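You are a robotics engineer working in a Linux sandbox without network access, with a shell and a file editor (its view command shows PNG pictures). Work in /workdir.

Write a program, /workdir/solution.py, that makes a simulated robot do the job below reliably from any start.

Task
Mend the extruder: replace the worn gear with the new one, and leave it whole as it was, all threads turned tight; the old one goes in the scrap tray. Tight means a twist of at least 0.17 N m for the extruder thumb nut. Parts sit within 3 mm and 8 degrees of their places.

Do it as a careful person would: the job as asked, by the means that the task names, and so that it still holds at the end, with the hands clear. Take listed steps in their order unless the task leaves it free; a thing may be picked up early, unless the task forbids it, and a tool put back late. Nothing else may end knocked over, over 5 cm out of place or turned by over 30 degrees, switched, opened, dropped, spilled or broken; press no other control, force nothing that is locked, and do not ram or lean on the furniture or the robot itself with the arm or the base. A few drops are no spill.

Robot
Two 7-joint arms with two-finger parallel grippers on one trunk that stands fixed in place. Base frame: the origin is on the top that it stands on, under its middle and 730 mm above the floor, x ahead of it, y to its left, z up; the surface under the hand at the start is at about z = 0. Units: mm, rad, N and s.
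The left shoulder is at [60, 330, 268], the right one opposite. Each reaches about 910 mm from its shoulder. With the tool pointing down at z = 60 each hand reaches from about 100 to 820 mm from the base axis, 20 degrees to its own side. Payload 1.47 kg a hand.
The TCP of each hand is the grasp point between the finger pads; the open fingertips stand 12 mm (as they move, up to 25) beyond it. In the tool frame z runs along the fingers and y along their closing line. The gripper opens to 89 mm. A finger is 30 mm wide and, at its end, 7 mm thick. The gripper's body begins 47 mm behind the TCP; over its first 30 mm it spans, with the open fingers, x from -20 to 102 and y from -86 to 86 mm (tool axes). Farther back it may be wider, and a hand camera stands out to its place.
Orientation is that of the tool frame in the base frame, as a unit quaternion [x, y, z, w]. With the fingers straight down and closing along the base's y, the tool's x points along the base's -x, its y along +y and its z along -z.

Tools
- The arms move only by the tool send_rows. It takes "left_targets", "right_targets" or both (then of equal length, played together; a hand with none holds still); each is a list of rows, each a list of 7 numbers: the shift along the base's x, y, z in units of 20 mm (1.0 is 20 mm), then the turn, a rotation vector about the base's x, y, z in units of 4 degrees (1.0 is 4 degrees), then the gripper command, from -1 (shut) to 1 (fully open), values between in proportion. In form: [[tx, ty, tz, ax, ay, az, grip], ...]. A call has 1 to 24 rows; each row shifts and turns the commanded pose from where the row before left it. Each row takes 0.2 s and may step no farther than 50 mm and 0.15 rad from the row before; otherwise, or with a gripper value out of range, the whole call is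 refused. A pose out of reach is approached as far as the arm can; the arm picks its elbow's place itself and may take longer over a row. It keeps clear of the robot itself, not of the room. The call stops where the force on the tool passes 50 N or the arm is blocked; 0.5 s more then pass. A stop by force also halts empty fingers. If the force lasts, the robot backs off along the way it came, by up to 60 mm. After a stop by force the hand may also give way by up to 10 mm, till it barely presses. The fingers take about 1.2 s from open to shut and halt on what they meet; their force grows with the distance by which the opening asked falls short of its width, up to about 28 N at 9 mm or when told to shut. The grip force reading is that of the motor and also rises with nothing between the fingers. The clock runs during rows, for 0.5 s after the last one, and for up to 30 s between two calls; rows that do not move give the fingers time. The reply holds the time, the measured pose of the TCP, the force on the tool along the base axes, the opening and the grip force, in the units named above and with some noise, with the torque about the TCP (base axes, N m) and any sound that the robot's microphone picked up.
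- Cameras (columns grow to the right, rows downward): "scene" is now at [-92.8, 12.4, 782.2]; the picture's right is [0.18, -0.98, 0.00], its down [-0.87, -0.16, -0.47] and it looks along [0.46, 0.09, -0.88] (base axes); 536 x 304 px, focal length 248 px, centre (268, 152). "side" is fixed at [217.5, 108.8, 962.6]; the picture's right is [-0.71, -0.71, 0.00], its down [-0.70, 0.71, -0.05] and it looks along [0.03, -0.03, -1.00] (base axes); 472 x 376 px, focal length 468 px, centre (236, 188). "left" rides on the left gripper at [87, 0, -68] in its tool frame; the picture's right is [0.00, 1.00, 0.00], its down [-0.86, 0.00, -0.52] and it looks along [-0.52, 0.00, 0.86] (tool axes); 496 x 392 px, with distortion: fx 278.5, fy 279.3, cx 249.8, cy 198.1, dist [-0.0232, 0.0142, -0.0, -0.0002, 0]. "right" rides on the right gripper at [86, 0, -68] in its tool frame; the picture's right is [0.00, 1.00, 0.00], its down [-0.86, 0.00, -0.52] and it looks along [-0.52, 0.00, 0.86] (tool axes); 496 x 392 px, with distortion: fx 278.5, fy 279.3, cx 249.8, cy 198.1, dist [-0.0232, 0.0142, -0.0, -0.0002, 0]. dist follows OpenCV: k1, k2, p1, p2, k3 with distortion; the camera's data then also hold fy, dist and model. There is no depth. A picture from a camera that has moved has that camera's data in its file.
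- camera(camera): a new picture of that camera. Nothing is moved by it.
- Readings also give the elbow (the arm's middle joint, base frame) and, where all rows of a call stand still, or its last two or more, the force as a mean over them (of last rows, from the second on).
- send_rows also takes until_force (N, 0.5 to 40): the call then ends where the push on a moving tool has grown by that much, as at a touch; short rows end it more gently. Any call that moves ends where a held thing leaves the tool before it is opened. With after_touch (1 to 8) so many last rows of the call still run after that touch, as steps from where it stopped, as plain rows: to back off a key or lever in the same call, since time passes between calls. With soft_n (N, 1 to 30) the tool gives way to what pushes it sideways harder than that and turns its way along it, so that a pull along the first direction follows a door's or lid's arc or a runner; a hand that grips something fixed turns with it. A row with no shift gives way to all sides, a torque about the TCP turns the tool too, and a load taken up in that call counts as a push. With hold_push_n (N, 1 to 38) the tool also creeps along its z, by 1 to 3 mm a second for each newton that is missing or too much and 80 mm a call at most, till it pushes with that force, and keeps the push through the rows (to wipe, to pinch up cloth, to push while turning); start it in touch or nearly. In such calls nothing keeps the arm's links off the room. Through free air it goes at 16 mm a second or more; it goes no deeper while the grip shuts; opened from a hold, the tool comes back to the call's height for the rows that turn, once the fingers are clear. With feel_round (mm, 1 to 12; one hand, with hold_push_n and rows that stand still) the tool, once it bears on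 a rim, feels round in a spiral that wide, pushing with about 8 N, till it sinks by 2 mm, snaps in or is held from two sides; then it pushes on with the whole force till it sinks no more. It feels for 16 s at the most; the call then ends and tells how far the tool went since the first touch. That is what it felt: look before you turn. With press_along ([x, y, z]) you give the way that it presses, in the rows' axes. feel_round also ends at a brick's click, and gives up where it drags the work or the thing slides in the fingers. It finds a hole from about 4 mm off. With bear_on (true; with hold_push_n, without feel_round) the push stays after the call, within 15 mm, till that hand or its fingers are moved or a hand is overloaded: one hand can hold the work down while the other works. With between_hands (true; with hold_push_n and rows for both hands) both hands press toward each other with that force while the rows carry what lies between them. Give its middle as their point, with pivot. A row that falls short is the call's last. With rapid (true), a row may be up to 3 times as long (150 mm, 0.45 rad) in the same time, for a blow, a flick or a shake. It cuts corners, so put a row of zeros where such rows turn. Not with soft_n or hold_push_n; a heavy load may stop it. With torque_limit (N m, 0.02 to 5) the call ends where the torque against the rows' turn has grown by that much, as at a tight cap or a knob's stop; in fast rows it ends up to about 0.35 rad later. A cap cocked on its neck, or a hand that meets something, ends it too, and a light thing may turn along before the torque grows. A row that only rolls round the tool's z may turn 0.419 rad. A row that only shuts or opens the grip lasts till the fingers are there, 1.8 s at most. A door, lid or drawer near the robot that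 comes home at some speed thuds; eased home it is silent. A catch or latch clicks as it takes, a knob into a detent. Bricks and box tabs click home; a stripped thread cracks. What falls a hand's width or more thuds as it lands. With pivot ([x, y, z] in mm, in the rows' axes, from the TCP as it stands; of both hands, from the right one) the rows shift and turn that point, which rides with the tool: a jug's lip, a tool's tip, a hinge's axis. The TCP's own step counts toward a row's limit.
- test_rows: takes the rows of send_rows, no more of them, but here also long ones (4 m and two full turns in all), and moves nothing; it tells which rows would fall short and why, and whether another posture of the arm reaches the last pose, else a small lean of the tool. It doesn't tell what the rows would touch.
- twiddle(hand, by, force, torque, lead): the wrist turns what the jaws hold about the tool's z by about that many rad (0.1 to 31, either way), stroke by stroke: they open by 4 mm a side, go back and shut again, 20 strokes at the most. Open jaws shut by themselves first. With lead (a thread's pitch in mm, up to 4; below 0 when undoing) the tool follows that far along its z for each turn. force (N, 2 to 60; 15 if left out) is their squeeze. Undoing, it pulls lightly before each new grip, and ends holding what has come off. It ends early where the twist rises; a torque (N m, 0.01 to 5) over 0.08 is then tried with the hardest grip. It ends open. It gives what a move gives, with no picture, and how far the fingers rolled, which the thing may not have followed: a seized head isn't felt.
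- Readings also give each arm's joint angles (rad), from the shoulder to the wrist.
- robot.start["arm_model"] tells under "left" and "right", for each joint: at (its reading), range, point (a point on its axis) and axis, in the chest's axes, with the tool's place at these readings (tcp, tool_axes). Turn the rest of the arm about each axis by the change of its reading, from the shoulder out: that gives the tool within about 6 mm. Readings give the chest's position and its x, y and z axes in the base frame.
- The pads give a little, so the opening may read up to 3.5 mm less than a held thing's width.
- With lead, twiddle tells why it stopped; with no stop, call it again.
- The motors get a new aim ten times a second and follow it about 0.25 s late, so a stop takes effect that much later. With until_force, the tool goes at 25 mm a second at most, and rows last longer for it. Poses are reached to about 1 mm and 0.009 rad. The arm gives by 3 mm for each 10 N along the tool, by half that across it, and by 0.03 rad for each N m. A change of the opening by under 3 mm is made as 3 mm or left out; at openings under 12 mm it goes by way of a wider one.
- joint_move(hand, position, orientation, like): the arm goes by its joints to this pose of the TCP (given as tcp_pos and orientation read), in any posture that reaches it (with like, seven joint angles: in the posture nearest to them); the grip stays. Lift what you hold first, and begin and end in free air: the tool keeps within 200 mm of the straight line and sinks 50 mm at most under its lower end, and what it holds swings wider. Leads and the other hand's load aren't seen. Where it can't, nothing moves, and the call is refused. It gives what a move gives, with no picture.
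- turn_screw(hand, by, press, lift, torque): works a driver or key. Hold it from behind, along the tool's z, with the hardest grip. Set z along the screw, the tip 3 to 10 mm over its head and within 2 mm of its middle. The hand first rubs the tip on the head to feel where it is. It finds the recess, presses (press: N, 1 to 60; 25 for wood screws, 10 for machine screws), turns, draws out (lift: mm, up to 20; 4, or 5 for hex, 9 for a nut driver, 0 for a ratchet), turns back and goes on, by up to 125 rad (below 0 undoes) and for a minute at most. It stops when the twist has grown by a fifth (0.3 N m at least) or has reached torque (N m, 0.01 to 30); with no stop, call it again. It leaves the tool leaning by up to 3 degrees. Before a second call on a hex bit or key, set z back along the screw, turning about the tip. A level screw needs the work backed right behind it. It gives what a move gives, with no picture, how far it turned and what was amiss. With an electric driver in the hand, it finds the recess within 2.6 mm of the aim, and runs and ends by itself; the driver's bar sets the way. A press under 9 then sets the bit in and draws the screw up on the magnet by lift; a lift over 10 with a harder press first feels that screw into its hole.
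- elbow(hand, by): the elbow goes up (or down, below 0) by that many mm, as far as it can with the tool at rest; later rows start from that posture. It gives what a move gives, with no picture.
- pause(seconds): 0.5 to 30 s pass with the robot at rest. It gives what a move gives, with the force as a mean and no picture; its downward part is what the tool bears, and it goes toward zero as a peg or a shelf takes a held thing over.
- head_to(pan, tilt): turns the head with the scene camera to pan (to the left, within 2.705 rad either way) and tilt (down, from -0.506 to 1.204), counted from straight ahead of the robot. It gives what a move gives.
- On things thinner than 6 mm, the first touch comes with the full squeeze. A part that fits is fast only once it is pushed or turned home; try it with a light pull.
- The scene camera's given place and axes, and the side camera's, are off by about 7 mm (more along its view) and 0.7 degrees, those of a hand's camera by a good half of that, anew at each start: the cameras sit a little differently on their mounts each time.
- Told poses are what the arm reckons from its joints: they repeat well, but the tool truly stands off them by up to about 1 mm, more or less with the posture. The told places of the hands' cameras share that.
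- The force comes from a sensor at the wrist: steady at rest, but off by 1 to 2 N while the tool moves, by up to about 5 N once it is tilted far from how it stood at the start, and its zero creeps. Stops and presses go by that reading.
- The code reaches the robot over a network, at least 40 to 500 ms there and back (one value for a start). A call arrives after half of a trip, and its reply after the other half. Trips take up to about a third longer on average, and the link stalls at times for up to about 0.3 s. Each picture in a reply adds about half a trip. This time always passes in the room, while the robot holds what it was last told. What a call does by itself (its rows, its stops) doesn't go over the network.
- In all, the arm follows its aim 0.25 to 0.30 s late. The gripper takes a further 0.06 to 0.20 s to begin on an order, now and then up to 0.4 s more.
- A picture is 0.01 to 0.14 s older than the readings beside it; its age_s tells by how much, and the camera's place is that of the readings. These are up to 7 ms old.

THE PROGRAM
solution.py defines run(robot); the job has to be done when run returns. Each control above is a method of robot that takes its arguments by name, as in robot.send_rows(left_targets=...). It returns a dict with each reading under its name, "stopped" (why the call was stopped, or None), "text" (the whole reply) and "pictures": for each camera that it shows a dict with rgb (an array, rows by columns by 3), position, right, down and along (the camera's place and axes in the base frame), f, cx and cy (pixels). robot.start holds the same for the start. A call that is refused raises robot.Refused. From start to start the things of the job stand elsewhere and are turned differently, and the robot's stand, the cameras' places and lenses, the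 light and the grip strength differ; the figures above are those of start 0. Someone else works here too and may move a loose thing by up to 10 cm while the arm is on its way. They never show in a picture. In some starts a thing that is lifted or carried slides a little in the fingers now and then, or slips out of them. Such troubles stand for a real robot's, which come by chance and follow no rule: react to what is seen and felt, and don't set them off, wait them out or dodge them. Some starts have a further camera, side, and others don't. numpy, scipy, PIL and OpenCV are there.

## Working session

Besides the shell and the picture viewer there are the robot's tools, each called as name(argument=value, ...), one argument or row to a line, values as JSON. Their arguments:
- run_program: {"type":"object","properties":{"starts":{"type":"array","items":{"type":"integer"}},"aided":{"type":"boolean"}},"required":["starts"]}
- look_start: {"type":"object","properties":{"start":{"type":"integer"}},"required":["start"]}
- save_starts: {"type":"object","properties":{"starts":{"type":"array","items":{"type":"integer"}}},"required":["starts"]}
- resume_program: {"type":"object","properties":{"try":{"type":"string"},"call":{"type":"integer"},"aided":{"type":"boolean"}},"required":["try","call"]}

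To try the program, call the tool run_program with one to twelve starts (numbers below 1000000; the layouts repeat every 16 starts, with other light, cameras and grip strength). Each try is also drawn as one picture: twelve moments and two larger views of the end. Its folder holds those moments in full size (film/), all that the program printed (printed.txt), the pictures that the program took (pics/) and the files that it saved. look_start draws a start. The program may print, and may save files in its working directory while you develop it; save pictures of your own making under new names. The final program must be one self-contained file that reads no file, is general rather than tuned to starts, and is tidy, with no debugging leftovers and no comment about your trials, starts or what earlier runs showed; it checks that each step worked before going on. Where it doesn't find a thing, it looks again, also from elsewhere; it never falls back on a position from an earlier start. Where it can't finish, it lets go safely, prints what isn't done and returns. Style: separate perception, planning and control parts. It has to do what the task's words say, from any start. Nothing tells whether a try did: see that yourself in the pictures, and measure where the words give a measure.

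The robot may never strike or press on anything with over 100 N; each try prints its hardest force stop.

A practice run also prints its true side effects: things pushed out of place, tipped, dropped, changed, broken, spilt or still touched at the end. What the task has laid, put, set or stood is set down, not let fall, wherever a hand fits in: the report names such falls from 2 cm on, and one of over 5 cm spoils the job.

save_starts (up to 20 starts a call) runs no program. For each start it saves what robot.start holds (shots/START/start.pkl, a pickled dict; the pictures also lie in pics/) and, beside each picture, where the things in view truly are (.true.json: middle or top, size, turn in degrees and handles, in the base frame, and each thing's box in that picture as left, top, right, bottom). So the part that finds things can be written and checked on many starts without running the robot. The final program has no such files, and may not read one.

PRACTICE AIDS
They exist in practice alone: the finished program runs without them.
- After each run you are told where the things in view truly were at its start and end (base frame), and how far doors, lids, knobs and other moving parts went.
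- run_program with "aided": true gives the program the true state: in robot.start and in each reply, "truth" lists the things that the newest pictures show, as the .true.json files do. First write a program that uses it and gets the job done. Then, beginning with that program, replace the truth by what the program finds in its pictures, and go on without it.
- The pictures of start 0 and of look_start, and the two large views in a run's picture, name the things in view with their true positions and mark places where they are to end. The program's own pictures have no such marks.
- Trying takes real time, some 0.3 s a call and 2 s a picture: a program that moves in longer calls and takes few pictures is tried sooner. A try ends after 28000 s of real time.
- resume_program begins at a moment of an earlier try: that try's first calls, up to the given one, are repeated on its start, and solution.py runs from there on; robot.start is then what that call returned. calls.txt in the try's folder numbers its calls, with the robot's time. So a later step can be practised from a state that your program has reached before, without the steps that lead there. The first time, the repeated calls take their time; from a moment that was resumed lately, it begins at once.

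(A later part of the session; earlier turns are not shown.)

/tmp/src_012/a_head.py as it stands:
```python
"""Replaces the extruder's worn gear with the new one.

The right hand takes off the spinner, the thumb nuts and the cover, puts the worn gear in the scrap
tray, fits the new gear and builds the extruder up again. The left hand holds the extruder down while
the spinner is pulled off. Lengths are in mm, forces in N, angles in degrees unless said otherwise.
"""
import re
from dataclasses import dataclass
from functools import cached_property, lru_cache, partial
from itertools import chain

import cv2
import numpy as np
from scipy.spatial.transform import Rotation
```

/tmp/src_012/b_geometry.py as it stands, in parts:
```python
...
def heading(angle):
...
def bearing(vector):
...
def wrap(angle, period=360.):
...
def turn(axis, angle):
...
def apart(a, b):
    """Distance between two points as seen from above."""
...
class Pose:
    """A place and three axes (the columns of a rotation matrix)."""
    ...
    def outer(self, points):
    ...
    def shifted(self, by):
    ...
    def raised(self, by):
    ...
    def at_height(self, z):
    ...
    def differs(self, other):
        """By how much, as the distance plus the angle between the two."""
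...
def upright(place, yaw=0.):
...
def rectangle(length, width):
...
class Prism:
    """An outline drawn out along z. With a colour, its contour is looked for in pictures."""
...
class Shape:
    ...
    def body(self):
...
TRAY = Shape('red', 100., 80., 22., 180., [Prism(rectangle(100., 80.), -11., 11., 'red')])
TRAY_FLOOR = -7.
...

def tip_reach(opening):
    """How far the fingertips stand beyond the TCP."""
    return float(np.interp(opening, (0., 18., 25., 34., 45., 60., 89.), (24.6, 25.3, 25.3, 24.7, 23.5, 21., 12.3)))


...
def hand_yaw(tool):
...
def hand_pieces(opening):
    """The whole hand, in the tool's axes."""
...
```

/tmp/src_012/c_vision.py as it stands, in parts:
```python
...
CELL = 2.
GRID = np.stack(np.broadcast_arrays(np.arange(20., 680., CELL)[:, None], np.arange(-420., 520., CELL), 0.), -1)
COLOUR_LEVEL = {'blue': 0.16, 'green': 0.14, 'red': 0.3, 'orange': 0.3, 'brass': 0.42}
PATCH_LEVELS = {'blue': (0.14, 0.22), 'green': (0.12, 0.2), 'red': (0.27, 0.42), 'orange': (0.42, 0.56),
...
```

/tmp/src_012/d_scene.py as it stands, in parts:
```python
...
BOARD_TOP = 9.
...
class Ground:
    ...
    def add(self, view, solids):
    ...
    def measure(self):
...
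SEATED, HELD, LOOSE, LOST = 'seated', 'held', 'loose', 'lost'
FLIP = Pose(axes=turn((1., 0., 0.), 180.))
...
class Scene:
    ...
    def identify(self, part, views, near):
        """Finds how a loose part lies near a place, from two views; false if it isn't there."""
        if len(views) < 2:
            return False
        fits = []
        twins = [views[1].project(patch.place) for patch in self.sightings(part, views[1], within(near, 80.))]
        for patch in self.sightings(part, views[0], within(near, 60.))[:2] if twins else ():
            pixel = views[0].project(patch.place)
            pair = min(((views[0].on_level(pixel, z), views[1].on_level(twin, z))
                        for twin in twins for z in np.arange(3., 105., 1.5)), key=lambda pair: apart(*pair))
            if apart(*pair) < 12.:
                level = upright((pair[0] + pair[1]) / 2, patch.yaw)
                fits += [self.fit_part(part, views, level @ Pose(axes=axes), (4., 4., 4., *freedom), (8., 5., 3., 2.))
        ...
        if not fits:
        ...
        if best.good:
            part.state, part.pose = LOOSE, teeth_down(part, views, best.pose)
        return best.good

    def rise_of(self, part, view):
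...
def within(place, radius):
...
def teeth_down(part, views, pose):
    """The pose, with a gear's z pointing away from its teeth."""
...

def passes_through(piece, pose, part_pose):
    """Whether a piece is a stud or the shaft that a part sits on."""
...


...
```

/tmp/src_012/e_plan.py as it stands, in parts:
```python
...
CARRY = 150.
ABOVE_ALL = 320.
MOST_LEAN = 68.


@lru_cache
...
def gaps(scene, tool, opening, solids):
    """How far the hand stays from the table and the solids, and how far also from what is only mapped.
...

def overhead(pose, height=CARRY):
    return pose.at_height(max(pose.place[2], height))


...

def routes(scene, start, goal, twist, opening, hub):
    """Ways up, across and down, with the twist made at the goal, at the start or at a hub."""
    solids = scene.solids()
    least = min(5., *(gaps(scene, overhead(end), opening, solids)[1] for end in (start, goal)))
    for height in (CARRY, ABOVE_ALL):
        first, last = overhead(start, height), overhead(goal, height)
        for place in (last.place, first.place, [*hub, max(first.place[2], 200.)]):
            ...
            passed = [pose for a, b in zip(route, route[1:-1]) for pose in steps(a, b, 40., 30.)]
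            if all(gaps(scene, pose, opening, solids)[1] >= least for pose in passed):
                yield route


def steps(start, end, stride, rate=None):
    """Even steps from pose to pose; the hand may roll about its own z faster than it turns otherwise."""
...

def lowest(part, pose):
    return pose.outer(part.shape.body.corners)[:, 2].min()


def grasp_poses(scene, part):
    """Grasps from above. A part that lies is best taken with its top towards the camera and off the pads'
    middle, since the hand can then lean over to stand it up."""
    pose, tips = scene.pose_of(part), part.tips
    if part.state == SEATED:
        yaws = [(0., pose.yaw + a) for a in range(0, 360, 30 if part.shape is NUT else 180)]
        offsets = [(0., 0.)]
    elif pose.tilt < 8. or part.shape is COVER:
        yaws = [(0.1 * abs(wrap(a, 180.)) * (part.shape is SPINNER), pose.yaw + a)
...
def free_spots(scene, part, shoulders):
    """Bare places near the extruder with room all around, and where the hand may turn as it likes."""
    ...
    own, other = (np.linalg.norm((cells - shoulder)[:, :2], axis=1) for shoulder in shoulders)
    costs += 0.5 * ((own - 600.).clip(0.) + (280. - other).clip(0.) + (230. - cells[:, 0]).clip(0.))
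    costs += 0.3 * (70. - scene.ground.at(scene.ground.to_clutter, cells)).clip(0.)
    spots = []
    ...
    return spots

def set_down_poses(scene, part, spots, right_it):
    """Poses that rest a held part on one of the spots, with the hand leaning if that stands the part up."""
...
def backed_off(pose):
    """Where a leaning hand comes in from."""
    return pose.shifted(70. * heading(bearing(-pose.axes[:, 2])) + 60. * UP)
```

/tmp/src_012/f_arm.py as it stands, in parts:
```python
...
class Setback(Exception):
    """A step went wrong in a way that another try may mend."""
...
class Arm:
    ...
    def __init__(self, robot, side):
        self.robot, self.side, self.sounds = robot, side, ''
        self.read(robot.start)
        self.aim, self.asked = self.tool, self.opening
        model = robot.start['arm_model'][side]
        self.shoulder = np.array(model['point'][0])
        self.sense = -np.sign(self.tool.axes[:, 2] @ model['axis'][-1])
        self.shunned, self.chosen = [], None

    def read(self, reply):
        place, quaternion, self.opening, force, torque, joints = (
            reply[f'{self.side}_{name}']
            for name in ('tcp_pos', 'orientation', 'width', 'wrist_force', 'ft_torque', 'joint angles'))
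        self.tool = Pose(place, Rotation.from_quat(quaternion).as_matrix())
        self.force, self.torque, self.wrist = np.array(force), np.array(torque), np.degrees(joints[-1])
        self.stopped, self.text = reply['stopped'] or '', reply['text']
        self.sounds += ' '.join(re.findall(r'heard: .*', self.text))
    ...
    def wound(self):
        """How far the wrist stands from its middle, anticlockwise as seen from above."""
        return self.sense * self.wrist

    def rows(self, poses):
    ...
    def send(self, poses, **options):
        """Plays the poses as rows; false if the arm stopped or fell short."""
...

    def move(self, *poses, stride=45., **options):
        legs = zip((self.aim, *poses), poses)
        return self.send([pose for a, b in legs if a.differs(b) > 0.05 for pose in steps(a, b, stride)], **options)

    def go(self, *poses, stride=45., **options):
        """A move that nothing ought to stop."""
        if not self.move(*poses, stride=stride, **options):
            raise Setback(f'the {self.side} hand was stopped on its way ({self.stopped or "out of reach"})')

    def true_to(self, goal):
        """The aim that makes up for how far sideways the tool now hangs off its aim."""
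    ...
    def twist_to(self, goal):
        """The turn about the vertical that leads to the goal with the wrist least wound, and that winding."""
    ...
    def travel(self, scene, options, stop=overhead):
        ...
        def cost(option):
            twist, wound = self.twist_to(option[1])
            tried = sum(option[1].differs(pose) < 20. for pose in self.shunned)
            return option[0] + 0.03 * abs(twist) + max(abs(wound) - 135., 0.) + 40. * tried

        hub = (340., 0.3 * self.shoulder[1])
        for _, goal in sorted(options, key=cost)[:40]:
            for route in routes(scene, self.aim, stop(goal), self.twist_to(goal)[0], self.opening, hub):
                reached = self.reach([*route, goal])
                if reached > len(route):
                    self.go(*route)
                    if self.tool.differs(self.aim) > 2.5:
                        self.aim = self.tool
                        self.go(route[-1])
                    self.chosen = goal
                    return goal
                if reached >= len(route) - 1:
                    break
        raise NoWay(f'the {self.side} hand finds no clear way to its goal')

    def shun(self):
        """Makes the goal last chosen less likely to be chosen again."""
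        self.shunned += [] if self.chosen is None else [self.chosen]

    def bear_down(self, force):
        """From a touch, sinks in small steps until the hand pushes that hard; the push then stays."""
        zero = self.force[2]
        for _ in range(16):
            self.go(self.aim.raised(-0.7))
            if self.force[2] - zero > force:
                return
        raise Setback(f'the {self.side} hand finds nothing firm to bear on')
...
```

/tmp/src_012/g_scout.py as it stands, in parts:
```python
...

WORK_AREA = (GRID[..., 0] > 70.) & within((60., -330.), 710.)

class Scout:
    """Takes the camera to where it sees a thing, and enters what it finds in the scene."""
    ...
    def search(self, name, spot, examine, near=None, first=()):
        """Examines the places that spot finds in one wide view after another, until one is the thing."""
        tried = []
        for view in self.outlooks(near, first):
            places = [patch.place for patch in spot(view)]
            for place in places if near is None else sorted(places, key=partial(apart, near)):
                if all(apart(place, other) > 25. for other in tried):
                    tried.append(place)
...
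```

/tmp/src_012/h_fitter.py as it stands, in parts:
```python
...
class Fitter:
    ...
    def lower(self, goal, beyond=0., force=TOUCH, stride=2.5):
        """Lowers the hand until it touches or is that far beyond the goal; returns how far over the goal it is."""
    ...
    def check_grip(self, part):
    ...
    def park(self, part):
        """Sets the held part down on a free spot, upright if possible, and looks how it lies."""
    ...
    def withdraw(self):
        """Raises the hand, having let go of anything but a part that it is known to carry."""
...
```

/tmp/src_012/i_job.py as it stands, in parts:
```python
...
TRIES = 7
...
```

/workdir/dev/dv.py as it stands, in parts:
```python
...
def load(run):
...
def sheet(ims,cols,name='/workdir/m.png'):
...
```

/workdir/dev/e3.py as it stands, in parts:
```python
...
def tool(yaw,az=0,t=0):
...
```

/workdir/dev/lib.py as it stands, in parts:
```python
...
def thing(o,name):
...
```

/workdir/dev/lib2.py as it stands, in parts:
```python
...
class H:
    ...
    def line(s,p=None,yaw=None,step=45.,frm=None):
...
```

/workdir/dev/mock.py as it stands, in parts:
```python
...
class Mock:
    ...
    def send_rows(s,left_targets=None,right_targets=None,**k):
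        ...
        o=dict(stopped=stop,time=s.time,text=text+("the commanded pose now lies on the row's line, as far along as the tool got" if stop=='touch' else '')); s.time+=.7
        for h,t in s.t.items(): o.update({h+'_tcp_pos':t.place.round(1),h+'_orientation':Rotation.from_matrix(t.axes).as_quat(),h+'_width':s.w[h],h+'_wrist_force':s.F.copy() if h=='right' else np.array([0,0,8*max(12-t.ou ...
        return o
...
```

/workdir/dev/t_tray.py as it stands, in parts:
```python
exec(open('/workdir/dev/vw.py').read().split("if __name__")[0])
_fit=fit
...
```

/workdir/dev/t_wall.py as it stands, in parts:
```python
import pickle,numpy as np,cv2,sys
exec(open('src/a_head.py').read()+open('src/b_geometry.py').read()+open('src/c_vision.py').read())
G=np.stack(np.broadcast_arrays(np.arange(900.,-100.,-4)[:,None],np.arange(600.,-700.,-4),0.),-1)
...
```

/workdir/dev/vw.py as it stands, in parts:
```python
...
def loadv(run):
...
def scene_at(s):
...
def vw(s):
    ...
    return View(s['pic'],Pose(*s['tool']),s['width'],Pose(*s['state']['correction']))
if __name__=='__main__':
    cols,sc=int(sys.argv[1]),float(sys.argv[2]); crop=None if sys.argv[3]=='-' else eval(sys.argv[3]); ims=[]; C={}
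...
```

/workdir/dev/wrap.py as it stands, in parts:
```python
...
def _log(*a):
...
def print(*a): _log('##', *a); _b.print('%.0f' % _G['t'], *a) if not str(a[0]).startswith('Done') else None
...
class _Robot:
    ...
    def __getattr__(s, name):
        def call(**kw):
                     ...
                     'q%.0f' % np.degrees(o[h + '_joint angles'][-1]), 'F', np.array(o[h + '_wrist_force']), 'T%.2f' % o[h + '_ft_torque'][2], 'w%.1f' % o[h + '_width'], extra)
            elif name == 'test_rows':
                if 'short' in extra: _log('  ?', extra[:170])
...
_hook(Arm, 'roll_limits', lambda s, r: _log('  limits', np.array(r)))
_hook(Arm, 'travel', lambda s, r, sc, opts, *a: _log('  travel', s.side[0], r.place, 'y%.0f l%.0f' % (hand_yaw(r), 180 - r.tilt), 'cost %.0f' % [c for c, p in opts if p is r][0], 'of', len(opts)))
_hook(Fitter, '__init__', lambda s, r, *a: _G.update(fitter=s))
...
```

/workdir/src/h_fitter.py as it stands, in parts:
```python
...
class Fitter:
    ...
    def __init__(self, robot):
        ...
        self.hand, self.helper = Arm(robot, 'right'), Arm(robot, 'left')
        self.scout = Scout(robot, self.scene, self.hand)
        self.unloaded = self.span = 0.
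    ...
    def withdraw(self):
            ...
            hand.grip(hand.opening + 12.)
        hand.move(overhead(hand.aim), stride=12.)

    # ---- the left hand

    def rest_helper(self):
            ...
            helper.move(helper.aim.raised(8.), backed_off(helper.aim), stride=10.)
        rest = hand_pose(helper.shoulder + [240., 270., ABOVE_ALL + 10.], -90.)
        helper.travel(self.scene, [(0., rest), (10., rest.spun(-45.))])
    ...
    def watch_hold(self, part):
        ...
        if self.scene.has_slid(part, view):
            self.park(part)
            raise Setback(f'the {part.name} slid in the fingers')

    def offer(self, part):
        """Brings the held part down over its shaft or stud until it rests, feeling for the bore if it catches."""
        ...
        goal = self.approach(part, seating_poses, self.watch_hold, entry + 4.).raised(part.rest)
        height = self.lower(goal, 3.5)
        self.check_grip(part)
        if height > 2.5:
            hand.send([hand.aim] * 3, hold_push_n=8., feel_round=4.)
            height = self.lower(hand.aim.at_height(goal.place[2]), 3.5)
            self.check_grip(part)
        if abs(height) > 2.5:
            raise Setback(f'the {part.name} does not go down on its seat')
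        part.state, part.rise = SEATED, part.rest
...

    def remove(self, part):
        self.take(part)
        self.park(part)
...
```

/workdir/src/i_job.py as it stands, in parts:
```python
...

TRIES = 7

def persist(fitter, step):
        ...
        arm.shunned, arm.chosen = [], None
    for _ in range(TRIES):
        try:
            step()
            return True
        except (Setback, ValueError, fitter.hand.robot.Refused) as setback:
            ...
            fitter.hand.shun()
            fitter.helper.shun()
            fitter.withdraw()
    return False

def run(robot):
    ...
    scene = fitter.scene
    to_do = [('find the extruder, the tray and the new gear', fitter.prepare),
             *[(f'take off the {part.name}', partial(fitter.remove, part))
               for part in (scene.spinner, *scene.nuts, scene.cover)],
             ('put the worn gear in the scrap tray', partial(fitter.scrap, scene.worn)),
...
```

resume_program(
  try="012_start29",
  call=51,
  aided=true,
)

```text
start 29: the program ran to its end; ended at 68 s after 10 calls; force stops 0; side effects: ex spinner is still touched; picture: runs/015_start29/film.png
truly, at the start (base frame, mm): extruder motor middle [279.0, 127.0, 50.0], turned -90.0 degrees; new gear middle [337.0, 4.0, 10.0], turned -24.0 degrees; extruder cover middle [279.0, 127.0, 84.0], turned -90.0 degrees; extruder thumb nut middle [279.0, 163.0, 94.0], turned -90.0 degrees; extruder thumb nut middle [279.0, 91.0, 94.0], turned -90.0 degrees; shaft spinner middle [279.0, 127.0, 98.0], turned -90.0 degrees; scrap top [397.0, -146.0, 13.0], turned 101.0 degrees; fixings kit board middle [298.0, 378.0, 10.0], turned -90.0 degrees; scrap tray middle [397.0, -146.0, 20.0], turned 101.0 degrees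; spares kit board middle [318.0, -123.0, 9.0], turned -90.0 degrees; extruder leaflet middle [579.0, 127.0, 133.0], turned -90.0 degrees; orange cloth middle [299.0, 609.0, 13.0], its own corners [[205.0, 715.0, 1.0], [213.0, 515.0, 1.0], [399.0, 520.0, 1.0], [372.0, 700.0, 8.0]], 40% lying open; teal t-shirt middle [317.0, -378.0, 42.0], its own corners (two of the hem, then the upper outer ends) [[222.0, -388.0, 2.0], [338.0, -365.0, 1.0], [222.0, -452.0, 10.0], [240.0, -314.0, 3.0]], the middle of its top edge [401.0, -430.0, 10.0], 11% lying open
truly, at the end (base frame, mm): extruder motor middle [277.0, 126.0, 50.0], turned -91.0 degrees; new gear middle [337.0, 4.0, 10.0], turned -24.0 degrees; extruder cover middle [277.0, 126.0, 84.0], turned -91.0 degrees; extruder thumb nut middle [278.0, 162.0, 94.0], turned -91.0 degrees; extruder thumb nut middle [276.0, 90.0, 94.0], turned -91.0 degrees; shaft spinner middle [277.0, 126.0, 98.0], turned -86.0 degrees; scrap top [397.0, -146.0, 13.0], turned 101.0 degrees; fixings kit board middle [298.0, 378.0, 10.0], turned -90.0 degrees; spares kit board middle [318.0, -123.0, 9.0], turned -90.0 degrees; extruder leaflet middle [579.0, 127.0, 133.0], turned -90.0 degrees; scrap tray middle [397.0, -146.0, 20.0], turned 101.0 degrees; orange cloth middle [299.0, 609.0, 13.0], its own corners [[205.0, 715.0, 1.0], [213.0, 515.0, 1.0], [399.0, 520.0, 1.0], [372.0, 700.0, 8.0]], 40% lying open
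t51.5 L [299.6 599.9 329.9] R [278.4 127.3 118.1] [ 0.8  0.3 -0.6] [ 68.  15.  -4. 118.   1.  48. -27.] 
t53.6 L [299.6 599.9 329.8] R [278.4 127.3 118.1] [ 0.7  0.4 -0.4] [ 68.  15.  -4. 118.   1.  48. -27.] 
yaw -270.0
-180.00000000000006 [-0.  -0.8 -0.6]
t55.3 L [287.6 409.6 229.7] R [278.4 127.3 118.1] [ 0.7  0.4 -0.3] [ 68.  15.  -4. 118.   1.  48. -27.] 
t57.0 L [280.1 259.  151.2] R [277.9 126.8 118.2] [-0.9 -2.2 -0.3] [ 68.  14.  -4. 119.   1.  47. -27.] 
t58.7 L [285.2 255.2 152.2] R [268.9 131.4 123.4] [-13.7  -2.    6.3] [ 70.  14.  -4. 118.  -4.  48. -25.] 
t60.4 L [278.9 257.  150. ] R [276.9 129.7 122.6] [-3.6  0.7  3.3] [ 68.  14.  -4. 117.   1.  48. -26.] 
t61.5 L [278.4 257.3  93.9] R [276.9 129.6 122.6] [-3.4  1.1  3.2] [ 68.  14.  -4. 117.   1.  48. -26.] 
t63.1 L [278.4 240.1  80.8] R [277.  129.6 122.6] [-3.3  1.2  2.9] [ 68.  14.  -4. 117.   1.  48. -26.] 
t64.8 L [279.2 222.8  67.5] R [277.  129.6 122.6] [-3.2  0.8  3. ] [ 68.  14.  -4. 117.   1.  48. -26.] 
t66.5 L [278.8 204.5  54.3] R [277.  129.6 122.6] [-3.4  0.8  3.3] [ 68.  14.  -4. 117.   1.  48. -26.] 
t68.2 L [278.8 187.7  41.5] R [277.  129.6 122.6] [-3.2  1.   3.3] [ 68.  14.  -4. 117.   1.  48. -26.]
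```

```bash
cd /workdir; python3 - <<'P'
import re
def sub(f, old, new):
    s = open(f).read(); assert s.count(old) == 1, (f, old, s.count(old)); open(f, 'w').write(s.replace(old, new))

# geometry
sub('src/b_geometry.py', '''def tip_reach(opening):''', '''WRIST = np.array([0., 0., -245.])
HAND_BULK = Prism(rectangle(220., 180.), -340., -25., at=(30., 0.))


def tip_reach(opening):''')
sub('src/c_vision.py', "'green': 0.14, 'red': 0.3", "'green': 0.09, 'red': 0.3")

# scene: rest a found part on what bears it
sub('src/d_scene.py', '''            part.state, part.pose = LOOSE, teeth_down(part, views, best.pose)
        return best.good
''', '''            part.state, part.pose = LOOSE, settled(part, teeth_down(part, views, best.pose))
        return best.good
''')
sub('src/d_scene.py', '''def passes_through(''', '''def lowest(part, pose):
    return pose.outer(part.shape.body.corners)[:, 2].min()


def settled(part, pose):
    """The pose, resting on the table, a board or the tray's floor if it is about at the height of one."""
    drops = np.array([0., BOARD_TOP, BOARD_TOP + TRAY.height / 2 + TRAY_FLOOR]) - lowest(part, pose)
    drop = min(drops, key=abs)
    return pose.raised(drop) if abs(drop) < 4. else pose


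def passes_through(''')
sub('src/e_plan.py', '''def lowest(part, pose):
    return pose.outer(part.shape.body.corners)[:, 2].min()


''', '')

# planning
sub('src/e_plan.py', 'MOST_LEAN = 68.\n', 'MOST_LEAN = 68.\nKNOWN_ROOM = 520.\n')
sub('src/e_plan.py', '''def overhead(pose, height=CARRY):''', '''def overreach(tool, opening):
    """How far the hand stands out beyond the radius round the robot within which the room is known."""
    corners = np.vstack([piece.corners for piece in hand_pieces(round(opening))])
    return max(np.linalg.norm(tool.outer(corners)[:, :2], axis=1).max() - KNOWN_ROOM, 0.)


def strain(tool, opening, shoulder):
    """What a pose costs for overreaching, or for folding the arm so that its elbow swings out."""
    cramped = max(350. - np.linalg.norm(tool.outer(WRIST) - shoulder), 0.)
    return (overreach(tool, opening) / 4.) ** 2 + (cramped / 10.) ** 2


def overhead(pose, height=CARRY):''')
sub('src/e_plan.py', '''def routes(scene, start, goal, twist, opening, hub):
    """Ways up, across and down, with the twist made at the goal, at the start or at a hub."""
    solids = scene.solids()
''', '''def routes(scene, start, goal, twist, opening, hub, other_hand):
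    """Ways up, across and down, with the twist made at the goal, at the start or at a hub."""
    solids = [*scene.solids(), (HAND_BULK, other_hand)]
''')
sub('src/e_plan.py', '''            if all(gaps(scene, pose, opening, solids)[1] >= least for pose in passed):
                yield route
''', '''            if all(gaps(scene, pose, opening, solids)[1] >= least and overreach(pose, opening) <= farthest
                   for pose in passed):
                yield route
''')
sub('src/e_plan.py', '''for end in (start, goal)))
''', '''for end in (start, goal)))
    farthest = max(overreach(end, opening) for end in (start, goal)) + 30.
''')
sub('src/e_plan.py', '''    costs += 0.5 * ((own - 600.).clip(0.) + (280. - other).clip(0.) + (230. - cells[:, 0]).clip(0.))
''', '''    beyond = [own - 600., 330. - own, 280. - other, 230. - cells[:, 0], np.linalg.norm(cells, axis=1) - 450.]
    costs += 0.5 * np.clip(beyond, 0., None).sum(0)
''')
sub('src/e_plan.py', 'pose.shifted(70. * heading', 'pose.shifted(140. * heading')

# arm
f = 'src/f_arm.py'
sub(f, '''        self.robot, self.side, self.sounds = robot, side, ''
''', '''        self.robot, self.side, self.sounds = robot, side, ''
        self.partner = None
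''')
sub(f, "np.array(model['point'][0])", "np.add(robot.start['chest position'], model['point'][0])")
sub(f, "self.shunned, self.chosen = [], None\n", "self.shunned, self.chosen, self.bumps = [], None, []\n")
sub(f, '''        place, quaternion, self.opening, force, torque, joints = (
            reply[f'{self.side}_{name}']
            for name in ('tcp_pos', 'orientation', 'width', 'wrist_force', 'ft_torque', 'joint angles'))
        self.tool = Pose(place, Rotation.from_quat(quaternion).as_matrix())
        self.force, self.torque, self.wrist = np.array(force), np.array(torque), np.degrees(joints[-1])
''', '''        place, quaternion, self.force, self.torque, self.joints, self.elbow = (
            np.array(reply[f'{self.side}_{name}'])
            for name in ('tcp_pos', 'orientation', 'wrist_force', 'ft_torque', 'joint angles', 'elbow'))
        self.tool, self.opening = Pose(place, Rotation.from_quat(quaternion).as_matrix()), reply[f'{self.side}_width']
''')
sub(f, "self.sense * self.wrist\n", "self.sense * np.degrees(self.joints[-1])\n")
sub(f, '''    def move(self, *poses, stride=45., **options):
        legs = zip((self.aim, *poses), poses)
        return self.send([pose for a, b in legs if a.differs(b) > 0.05 for pose in steps(a, b, stride)], **options)
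''', '''    def way(self, poses, stride):
        legs = zip((self.aim, *poses), poses)
        return [pose for a, b in legs if a.differs(b) > 0.05 for pose in steps(a, b, stride)]

    def move(self, *poses, stride=45., **options):
        return self.send(self.way(poses, stride), **options)

    def halted(self):
        return Setback(f'the {self.side} hand was stopped on its way ({self.stopped or "out of reach"})')
''')
sub(f, '''            raise Setback(f'the {self.side} hand was stopped on its way ({self.stopped or "out of reach"})')

    def true_to''', '''            raise self.halted()

    def follow(self, route, stride):
        """Goes along a route; if the arm meets something, it notes the place and goes back the way it came."""
        way = self.way(route, stride)
        if not self.send(way):
            setback = self.halted()
            if re.search('blocked|force', self.stopped):
                self.bumps.append(self.tool)
                got = np.argmin([pose.differs(self.tool) for pose in way])
                self.move(*map(overhead, way[:got][::-1]), stride=20.)
            raise setback

    def straighten(self):
        """With the hand upright in free air, brings the elbow back up if it has swung out or wound round."""
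        if self.tool.tilt < 170. or self.tool.place[2] < CARRY - 5.:
            return
        here, ahead = self.aim, bearing(self.tool.place - self.shoulder)
        if abs((self.elbow - self.shoulder) @ heading(ahead + 90.)) > 110.:
            self.read(self.robot.elbow(hand=self.side, by=300.))
            self.aim = self.tool
        if abs(self.joints[2]) > 1.5 and self.move(overhead(here, ABOVE_ALL + 30.), stride=20.):
            self.read(self.robot.joint_move(
                hand=self.side, position=self.tool.place.tolist(),
                orientation=Rotation.from_matrix(self.tool.axes).as_quat().tolist(),
                like=[float(np.radians(ahead)), 0., 0., 2., 0., 1.2, float(self.joints[-1])]))
            self.aim = self.tool
        self.move(here, stride=20.)

    def true_to''')
sub(f, '''            tried = sum(option[1].differs(pose) < 20. for pose in self.shunned)
            return option[0] + 0.03 * abs(twist) + max(abs(wound) - 135., 0.) + 40. * tried
''', '''            awkward = 0.03 * abs(twist) + max(abs(wound) - 135., 0.) + strain(option[1], self.opening, self.shoulder)
            return option[0] + awkward + self.dislike(option[1])
''')
sub(f, '''            for route in routes(scene, self.aim, stop(goal), self.twist_to(goal)[0], self.opening, hub):
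''', '''            twist = self.twist_to(goal)[0]
            for route in routes(scene, self.aim, stop(goal), twist, self.opening, hub, self.partner.tool):
''')
sub(f, '''                    self.go(*route)
                    if self.tool.differs(self.aim) > 2.5:
                        self.aim = self.tool
                        self.go(route[-1])
                    self.chosen = goal
                    return goal
''', '''                    self.chosen = goal
                    self.follow(route, 15. if overreach(goal, self.opening) > 25. else 45.)
                    self.straighten()
                    if self.tool.differs(self.aim) > 2.5:
                        self.aim = self.tool
                        self.go(route[-1])
                    return goal
''')
sub(f, '''    def shun(self):
        """Makes the goal last chosen less likely to be chosen again."""
        self.shunned += [] if self.chosen is None else [self.chosen]
''', '''    def shun(self):
        """Makes the goal last chosen less likely to be chosen again."""
        self.shunned += [] if self.chosen is None else [self.chosen]

    def dislike(self, goal):
        """What a goal costs for being like one that was shunned, or near a place where the arm met something."""
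        turns = [abs(wrap(hand_yaw(goal) - hand_yaw(pose))) for pose in self.shunned]
        repeats = [goal.differs(pose) < 20. for pose in self.shunned]
        nearness = [max(120. - apart(goal.outer(WRIST), bump.outer(WRIST)), 0.) for bump in self.bumps]
        return 6. * sum(angle < 25. for angle in turns) + 40. * sum(repeats) + 3. * sum(nearness)
''')

# scout
f = 'src/g_scout.py'
sub(f, "WORK_AREA = (GRID[..., 0] > 70.) & within((60., -330.), 710.)", "WORK_AREA = (GRID[..., 0] > 70.) & within((60., -330.), 710.) & within((0., 0.), KNOWN_ROOM + 40.)")
sub(f, '''        """Examines the places that spot finds in one wide view after another, until one is the thing."""
''', '''        """Examines the places that spot finds in one wide view after another, nearest first, until one is it."""
''')
sub(f, '''            for place in places if near is None else sorted(places, key=partial(apart, near)):
''', '''            for place in sorted(places, key=partial(apart, (0., 0.) if near is None else near)):
''')

# fitter
f = 'src/h_fitter.py'
sub(f, '''        self.scout = Scout(''', '''        self.hand.partner, self.helper.partner = self.helper, self.hand
        self.scout = Scout(''')
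sub(f, '''        hand.move(overhead(hand.aim), stride=12.)

''', '''        hand.move(overhead(hand.aim), stride=12.)
        hand.straighten()

''')
sub(f, "helper.shoulder + [240., 270., ABOVE_ALL + 10.], -90.)", "[*(helper.shoulder[:2] + [240., 270.]), ABOVE_ALL + 10.], -90.)")
sub(f, '''        height = self.lower(goal, 3.5)
        self.check_grip(part)
        if height > 2.5:
            hand.send([hand.aim] * 3, hold_push_n=8., feel_round=4.)
            height = self.lower(hand.aim.at_height(goal.place[2]), 3.5)
            self.check_grip(part)
        if abs(height) > 2.5:
''', '''        height = self.lower(goal, 6.)
        self.check_grip(part)
        if height > 3.:
            hand.send([hand.aim] * 3, hold_push_n=8., feel_round=4.)
            height = self.lower(hand.aim.at_height(goal.place[2]), 6.)
            self.check_grip(part)
        if not -5. < height <= 3.:
''')
sub(f, '''                return
            self.park(part)
        raise Setback(f'the {part.name} cannot be got upright into the hand')
''', '''                return
            self.hand.shun()
            self.park(part)
        raise Setback(f'the {part.name} cannot be got upright into the hand')
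''')
sub(f, '''    def remove(self, part):
''', '''    def stand_up(self, part):
        """Stands a loose part up if it lies, while the table still has the most room for that."""
        for _ in range(4):
            if part.state == LOOSE and part.pose.tilt < 8.:
                return
            self.remove(part)
        raise Setback(f'the {part.name} does not stand up')

    def remove(self, part):
''')
f = 'src/i_job.py'
sub(f, 'TRIES = 7', 'TRIES = 10')
sub(f, '''fitter.prepare),
''', '''fitter.prepare),
             ('have the new gear standing ready', partial(fitter.stand_up, scene.new)),
''')
sub(f, '''    for _ in range(TRIES):
        try:
            step()
''', '''    for attempt in range(TRIES):
        try:
            if attempt:
                fitter.withdraw()
            step()
''')
sub(f, '''            fitter.helper.shun()
            fitter.withdraw()
''', '''            fitter.helper.shun()
''')
P
grep -n "chest position" -r dev | head -2; python3 - <<'P'
import pickle
s=pickle.load(open('/workdir/shots/0/start.pkl','rb')); print([k for k in s])
P
cat dev/dv.py | head -20
```

```text
['stopped', 'text', 'time', 'left_tcp_pos', 'left_orientation', 'left_wrist_force', 'left_ft_torque', 'left_width', 'left_grip_force', 'left_joint angles', 'left_elbow', 'right_tcp_pos', 'right_orientation', 'right_wrist_force', 'right_ft_torque', 'right_width', 'right_grip_force', 'right_joint angles', 'right_elbow', 'chest position', 'chest axes', 'head pan, tilt', 'pictures', 'arm_model']
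import pickle,glob,sys,os,time
src=''.join(open(f).read()+'\n\n' for f in sorted(glob.glob('/workdir/src/[a-z]_*.py')))
exec(compile(src,'solution','exec'))
np.set_printoptions(suppress=True,precision=2,linewidth=200)
def load(run):
    p='/workdir/runs/'+run
    if os.path.exists(p+'/shots.pkl'): return pickle.load(open(p+'/shots.pkl','rb'))
    return [dict(tag='cal',pos=np.array(o['right_tcp_pos']),quat=o['right_orientation'],width=o['right_width'],pic=c['pictures']['right'],truth=c['truth']) for o,c in pickle.load(open(p+'/log.pkl','rb'))]
def view(s,corr=None):
    if s.get('pos') is None: return View(s['pic'])
    return View(s['pic'],Pose(s['pos'],Rotation.from_quat(s['quat']).as_matrix()),s['width'],corr)
def truth(s,name):
    return [t for t in s['truth'] if name in t['name']]
def draw(v,edges=None,pose=None,sc=3,crop=None,tag='',fingers=False,pts=None):
    im=np.uint8(v.image.clip(0,255))[...,::-1]; im=cv2.resize(im,None,fx=sc,fy=sc,interpolation=cv2.INTER_CUBIC)
    P=lambda q:tuple(int(round(x)) for x in (np.array(q)+0.5)*sc-0.5)
    if edges is not None:
        px=v.project(pose.outer(edges.points)); m=edges.misses(pose)
        for q,f,d in zip(px,edges.found,m):
            cv2.circle(im,P(q),1,(0,255,0) if abs(d)<1.2 else (255,0,255),-1)
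```

```bash
cd /workdir; python3 - <<'P'
def sub(f, old, new):
    s = open(f).read(); assert s.count(old) == 1, (f, old, s.count(old)); open(f, 'w').write(s.replace(old, new))
sub('src/a_head.py', 'import re\n', 'import re\nfrom contextlib import suppress\n')
f='src/e_plan.py'
sub(f, 'KNOWN_ROOM = 520.', 'FARTHEST = 520.')
sub(f, '''def overreach(tool, opening):
    """How far the hand stands out beyond the radius round the robot within which the room is known."""
    corners = np.vstack([piece.corners for piece in hand_pieces(round(opening))])
    return max(np.linalg.norm(tool.outer(corners)[:, :2], axis=1).max() - KNOWN_ROOM, 0.)
''', '''def outwards(points):
    """How far points lie out from the robot, ahead of it or to its right."""
    return np.hypot(points[..., 0], np.minimum(points[..., 1], 0.))


def overreach(tool, opening):
    """How far the hand stands out past the working space, where walls and furniture aren't mapped."""
    corners = np.vstack([piece.corners for piece in hand_pieces(round(opening))])
    return max(outwards(tool.outer(corners)).max() - FARTHEST, 0.)
''')
sub(f, "np.linalg.norm(cells, axis=1) - 450.]", "outwards(cells) - 450.]")
sub('src/g_scout.py', "within((0., 0.), KNOWN_ROOM + 40.)", "(outwards(GRID) < FARTHEST + 40.)")
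sub('src/f_arm.py', '''            self.read(self.robot.joint_move(
                hand=self.side, position=self.tool.place.tolist(),
                orientation=Rotation.from_matrix(self.tool.axes).as_quat().tolist(),
                like=[float(np.radians(ahead)), 0., 0., 2., 0., 1.2, float(self.joints[-1])]))
            self.aim = self.tool
''', '''            with suppress(self.robot.Refused):
                self.read(self.robot.joint_move(
                    hand=self.side, position=self.tool.place.tolist(),
                    orientation=Rotation.from_matrix(self.tool.axes).as_quat().tolist(),
                    like=[float(np.radians(ahead)), 0., 0., 2., 0., 1.2, float(self.joints[-1])]))
                self.aim = self.tool
''')
f='dev/wrap.py'
sub(f, "'of', len(opts)))", "'+%.0f' % strain(r, s.opening, s.shoulder), 'of', len(opts), 'q', np.degrees(s.joints[:3]).round(), 'sw %.0f' % ((s.elbow - s.shoulder) @ heading(bearing(s.tool.place - s.shoulder) + 90.))))")
sub(f, "            elif name == 'test_rows':", "                if h == 'left': _log('  R', np.array(o['right_tcp_pos']), np.array(o['right_wrist_force']))\n            elif name in ('elbow', 'joint_move'): _log('  !', name, kw['hand'], np.degrees(o[kw['hand'] + '_joint angles']).round(), extra)\n            elif name == 'test_rows':")
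sub('dev/mock.py', "h+'_joint angles':[0]*6+[s.q[h]]", "h+'_joint angles':[0]*6+[s.q[h]],h+'_elbow':[60,330 if h=='left' else -330,560]")
P
./build.sh dev/wrap.py; python3 dev/mock.py lying=1 pull=20 | tail -5; grep 'travel' /tmp/mock/log.txt | awk '{$1="";$2="";print}' | cut -c1-75 | grep -v ' l0 cost 0 +0' | head -40
```

```text
1881 lines
587 The extruder is mended.
cpu 12 calls 456 pics 74
[('spinner', 'seated', 0), ('thumb nut 1', 'seated', np.float64(-0.01)), ('thumb nut 2', 'seated', np.float64(-0.01)), ('cover', 'seated', 0.0), ('worn gear', 'loose', 0.0), ('new gear', 'seated', 0.0)] 587.4999999999976
  travel r [349.8 127. 320. ] y-180 l0 cost 40 +0 of 36 q [0. 0. 0.] sw 0
  travel r [213.8 127. 320. ] y0 l0 cost 40 +0 of 36 q [0. 0. 0.] sw 0
  travel r [281.8 195. 320. ] y-90 l0 cost 80 +0 of 36 q [0. 0. 0.] sw 0
  travel r [281.8 127. 165. ] y-240 l0 cost 12 +0 of 36 q [0. 0. 0.] sw 0
  travel r [281.8 127. 165. ] y0 l0 cost 20 +0 of 36 q [0. 0. 0.] sw 0
  travel r [281.8 127. 165. ] y-150 l0 cost 32 +0 of 36 q [0. 0. 0.] sw 0
  travel r [336. -4. 150.] y90 l0 cost 12 +0 of 36 q [0. 0. 0.] sw 0
  travel r [335. 8.5 29.3] y-90 l0 cost 110 +0 of 20 q [0. 0. 0.] sw 0
  travel r [399.9 115.2 30.2] y-90 l68 cost 10 +0 of 130 q [0. 0. 0.] sw 0
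  travel l [324.9 185.5 36.4] y-60 l35 cost 5 +0 of 30 q [0. 0. 0.] sw -0
  travel r [410. 70. 28.] y-90 l0 cost 11 +0 of 72 q [0. 0. 0.] sw 0
  travel r [440.3 9.7 29.5] y-30 l0 cost 16 +0 of 72 q [0. 0. 0.] sw 0
  travel r [399.1 188.7 29.5] y-180 l0 cost 22 +0 of 72 q [0. 0. 0.] sw 0
  travel r [339.9 300.2 26.5] y-90 l0 cost 59 +0 of 72 q [0. 0. 0.] sw 0
  travel r [279. 127.5 94.3] y-90 l0 cost 63 +0 of 2 q [0. 0. 0.] sw 0
  travel r [ 392.2 -144.4 49.5] y-180 l0 cost -50 +2 of 60 q [0. 0. 0.] sw 
  travel r [279. 127.5 94.3] y-90 l0 cost 80 +0 of 2 q [0. 0. 0.] sw 0
```

```bash
cd /workdir; cat > dev/t_park.py <<'P'
exec(open('/workdir/dev/vw.py').read().split("if __name__")[0])
R,L=np.array([60,-330,268.]),np.array([60,330,268.]); ims=[]
for run in sys.argv[1:]:
    D=loadv(run); S=[s for s in D['shots'] if 'state' in s and s['state']['parts'][5][0]=='loose' and s['state']['parts'][0][0]=='seated']
    if not S: continue
    sc=scene_at(S[0]); g=sc.ground; g.seen,g.bare,g.wood=[np.unpackbits(m)[:g.seen.size].reshape(g.seen.shape)>0 for m in D['ground']]; g.measure()
    im=np.zeros((*g.seen.shape,3),np.uint8); im[g.seen]=60; im[g.bare]=130; im[g.wood]=(90,150,190); im[g.to_clutter<0]=(140,40,40)
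    P=lambda p:tuple(int(v) for v in ((np.array(p[:2])-GRID[0,0,:2])/CELL)[::-1]); out=run[-7:]
    for part,rel in [(sc.new,Pose((-9,0,20),turn((0,1,0),90))),(sc.spinner,None),(sc.nuts[0],None),(sc.nuts[1],None),(sc.cover,None)]:
        old=part.pose
        part.state,part.pose=HELD,rel or Pose((0,0,22),FLIP.axes)
        opts=[(c+strain(p,part.shape.width,R),c,p) for c,p in set_down_poses(sc,part,free_spots(sc,part,(R,L)),True)]
        t,c,p=min(opts,key=lambda o:o[0]); q=p@part.pose; part.state,part.pose=LOOSE,upright(q.place,q.yaw)
        out+=' | (%.0f,%.0f) %s%.0f+%.0f'%(*q.place[:2],'y%.0f l%.0f '%(hand_yaw(p),180-p.tilt) if rel else '',c,t-c)
        if rel:
            cv2.line(im,P(p.place),P(p.outer(WRIST)),(0,255,255),2)
            if old.tilt<45: part.pose=old
    for pc,pose in sc.solids(): cv2.polylines(im,[cv2.convexHull(np.array([P(x) for x in pose.outer(pc.corners)]))],True,(0,0,255),1)
    print(out); im=np.ascontiguousarray(im[::-1,::-1]); cv2.putText(im,run[-7:],(5,20),0,.6,(255,255,255),1); ims.append(im)
sheet(ims,3)
P
python3 dev/t_park.py $(ls runs | grep '^012\|^010')
```

```text
_start0 | (400,90) y90 l68 12+0 | (410,130) 11+0 | (410,70) 13+0 | (400,190) 25+0 | (120,60) 74+0
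start12 | (400,130) y90 l68 10+0 | (410,120) 10+0 | (410,50) 12+0 | (410,180) 21+0 | (120,60) 75+0
_start2 | (400,130) y-90 l68 10+0 | (400,70) 11+0 | (400,190) 22+0 | (430,20) 24+0 | (120,50) 71+0
_start6 | (260,100) y30 l68 10+0 | (270,80) 10+0 | (270,140) 12+0 | (320,40) 14+0 | (370,130) 20+0
start17 | (400,130) y90 l68 10+0 | (410,110) 11+0 | (400,50) 13+0 | (400,170) 15+0 | (120,60) 72+0
start19 | (400,140) y-90 l68 10+0 | (400,160) 10+0 | (410,100) 11+0 | (420,40) 15+0 | (130,50) 66+0
start20 | (400,150) y90 l68 10+0 | (410,120) 11+0 | (410,60) 12+0 | (410,180) 21+0 | (130,50) 74+0
start21 | (400,130) y90 l68 10+0 | (410,70) 13+0 | (400,190) 25+0 | (430,10) 35+0 | (120,60) 72+0
start23 | (400,130) y90 l68 10+0 | (400,70) 11+0 | (430,20) 23+0 | (400,190) 25+0 | (120,60) 72+0
start24 | (400,130) y-90 l68 10+0 | (410,130) 12+0 | (410,60) 13+0 | (400,190) 25+0 | (120,60) 72+0
start25 | (400,130) y-90 l68 10+0 | (410,140) 11+0 | (410,70) 12+0 | (400,200) 28+0 | (120,60) 74+0
start26 | (400,130) y-90 l68 10+0 | (400,130) 11+0 | (400,70) 12+0 | (400,190) 23+0 | (120,60) 72+0
start27 | (290,150) y-60 l68 11+0 | (290,160) 11+0 | (310,40) 12+0 | (340,120) 14+0 | (420,70) 24+0
start29 | (400,130) y90 l68 10+0 | (400,120) 12+0 | (400,60) 13+0 | (400,180) 19+0 | (120,60) 72+0
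start30 | (280,60) y60 l68 10+0 | (280,60) 10+0 | (320,210) 12+0 | (330,100) 12+0 | (420,70) 21+0
```

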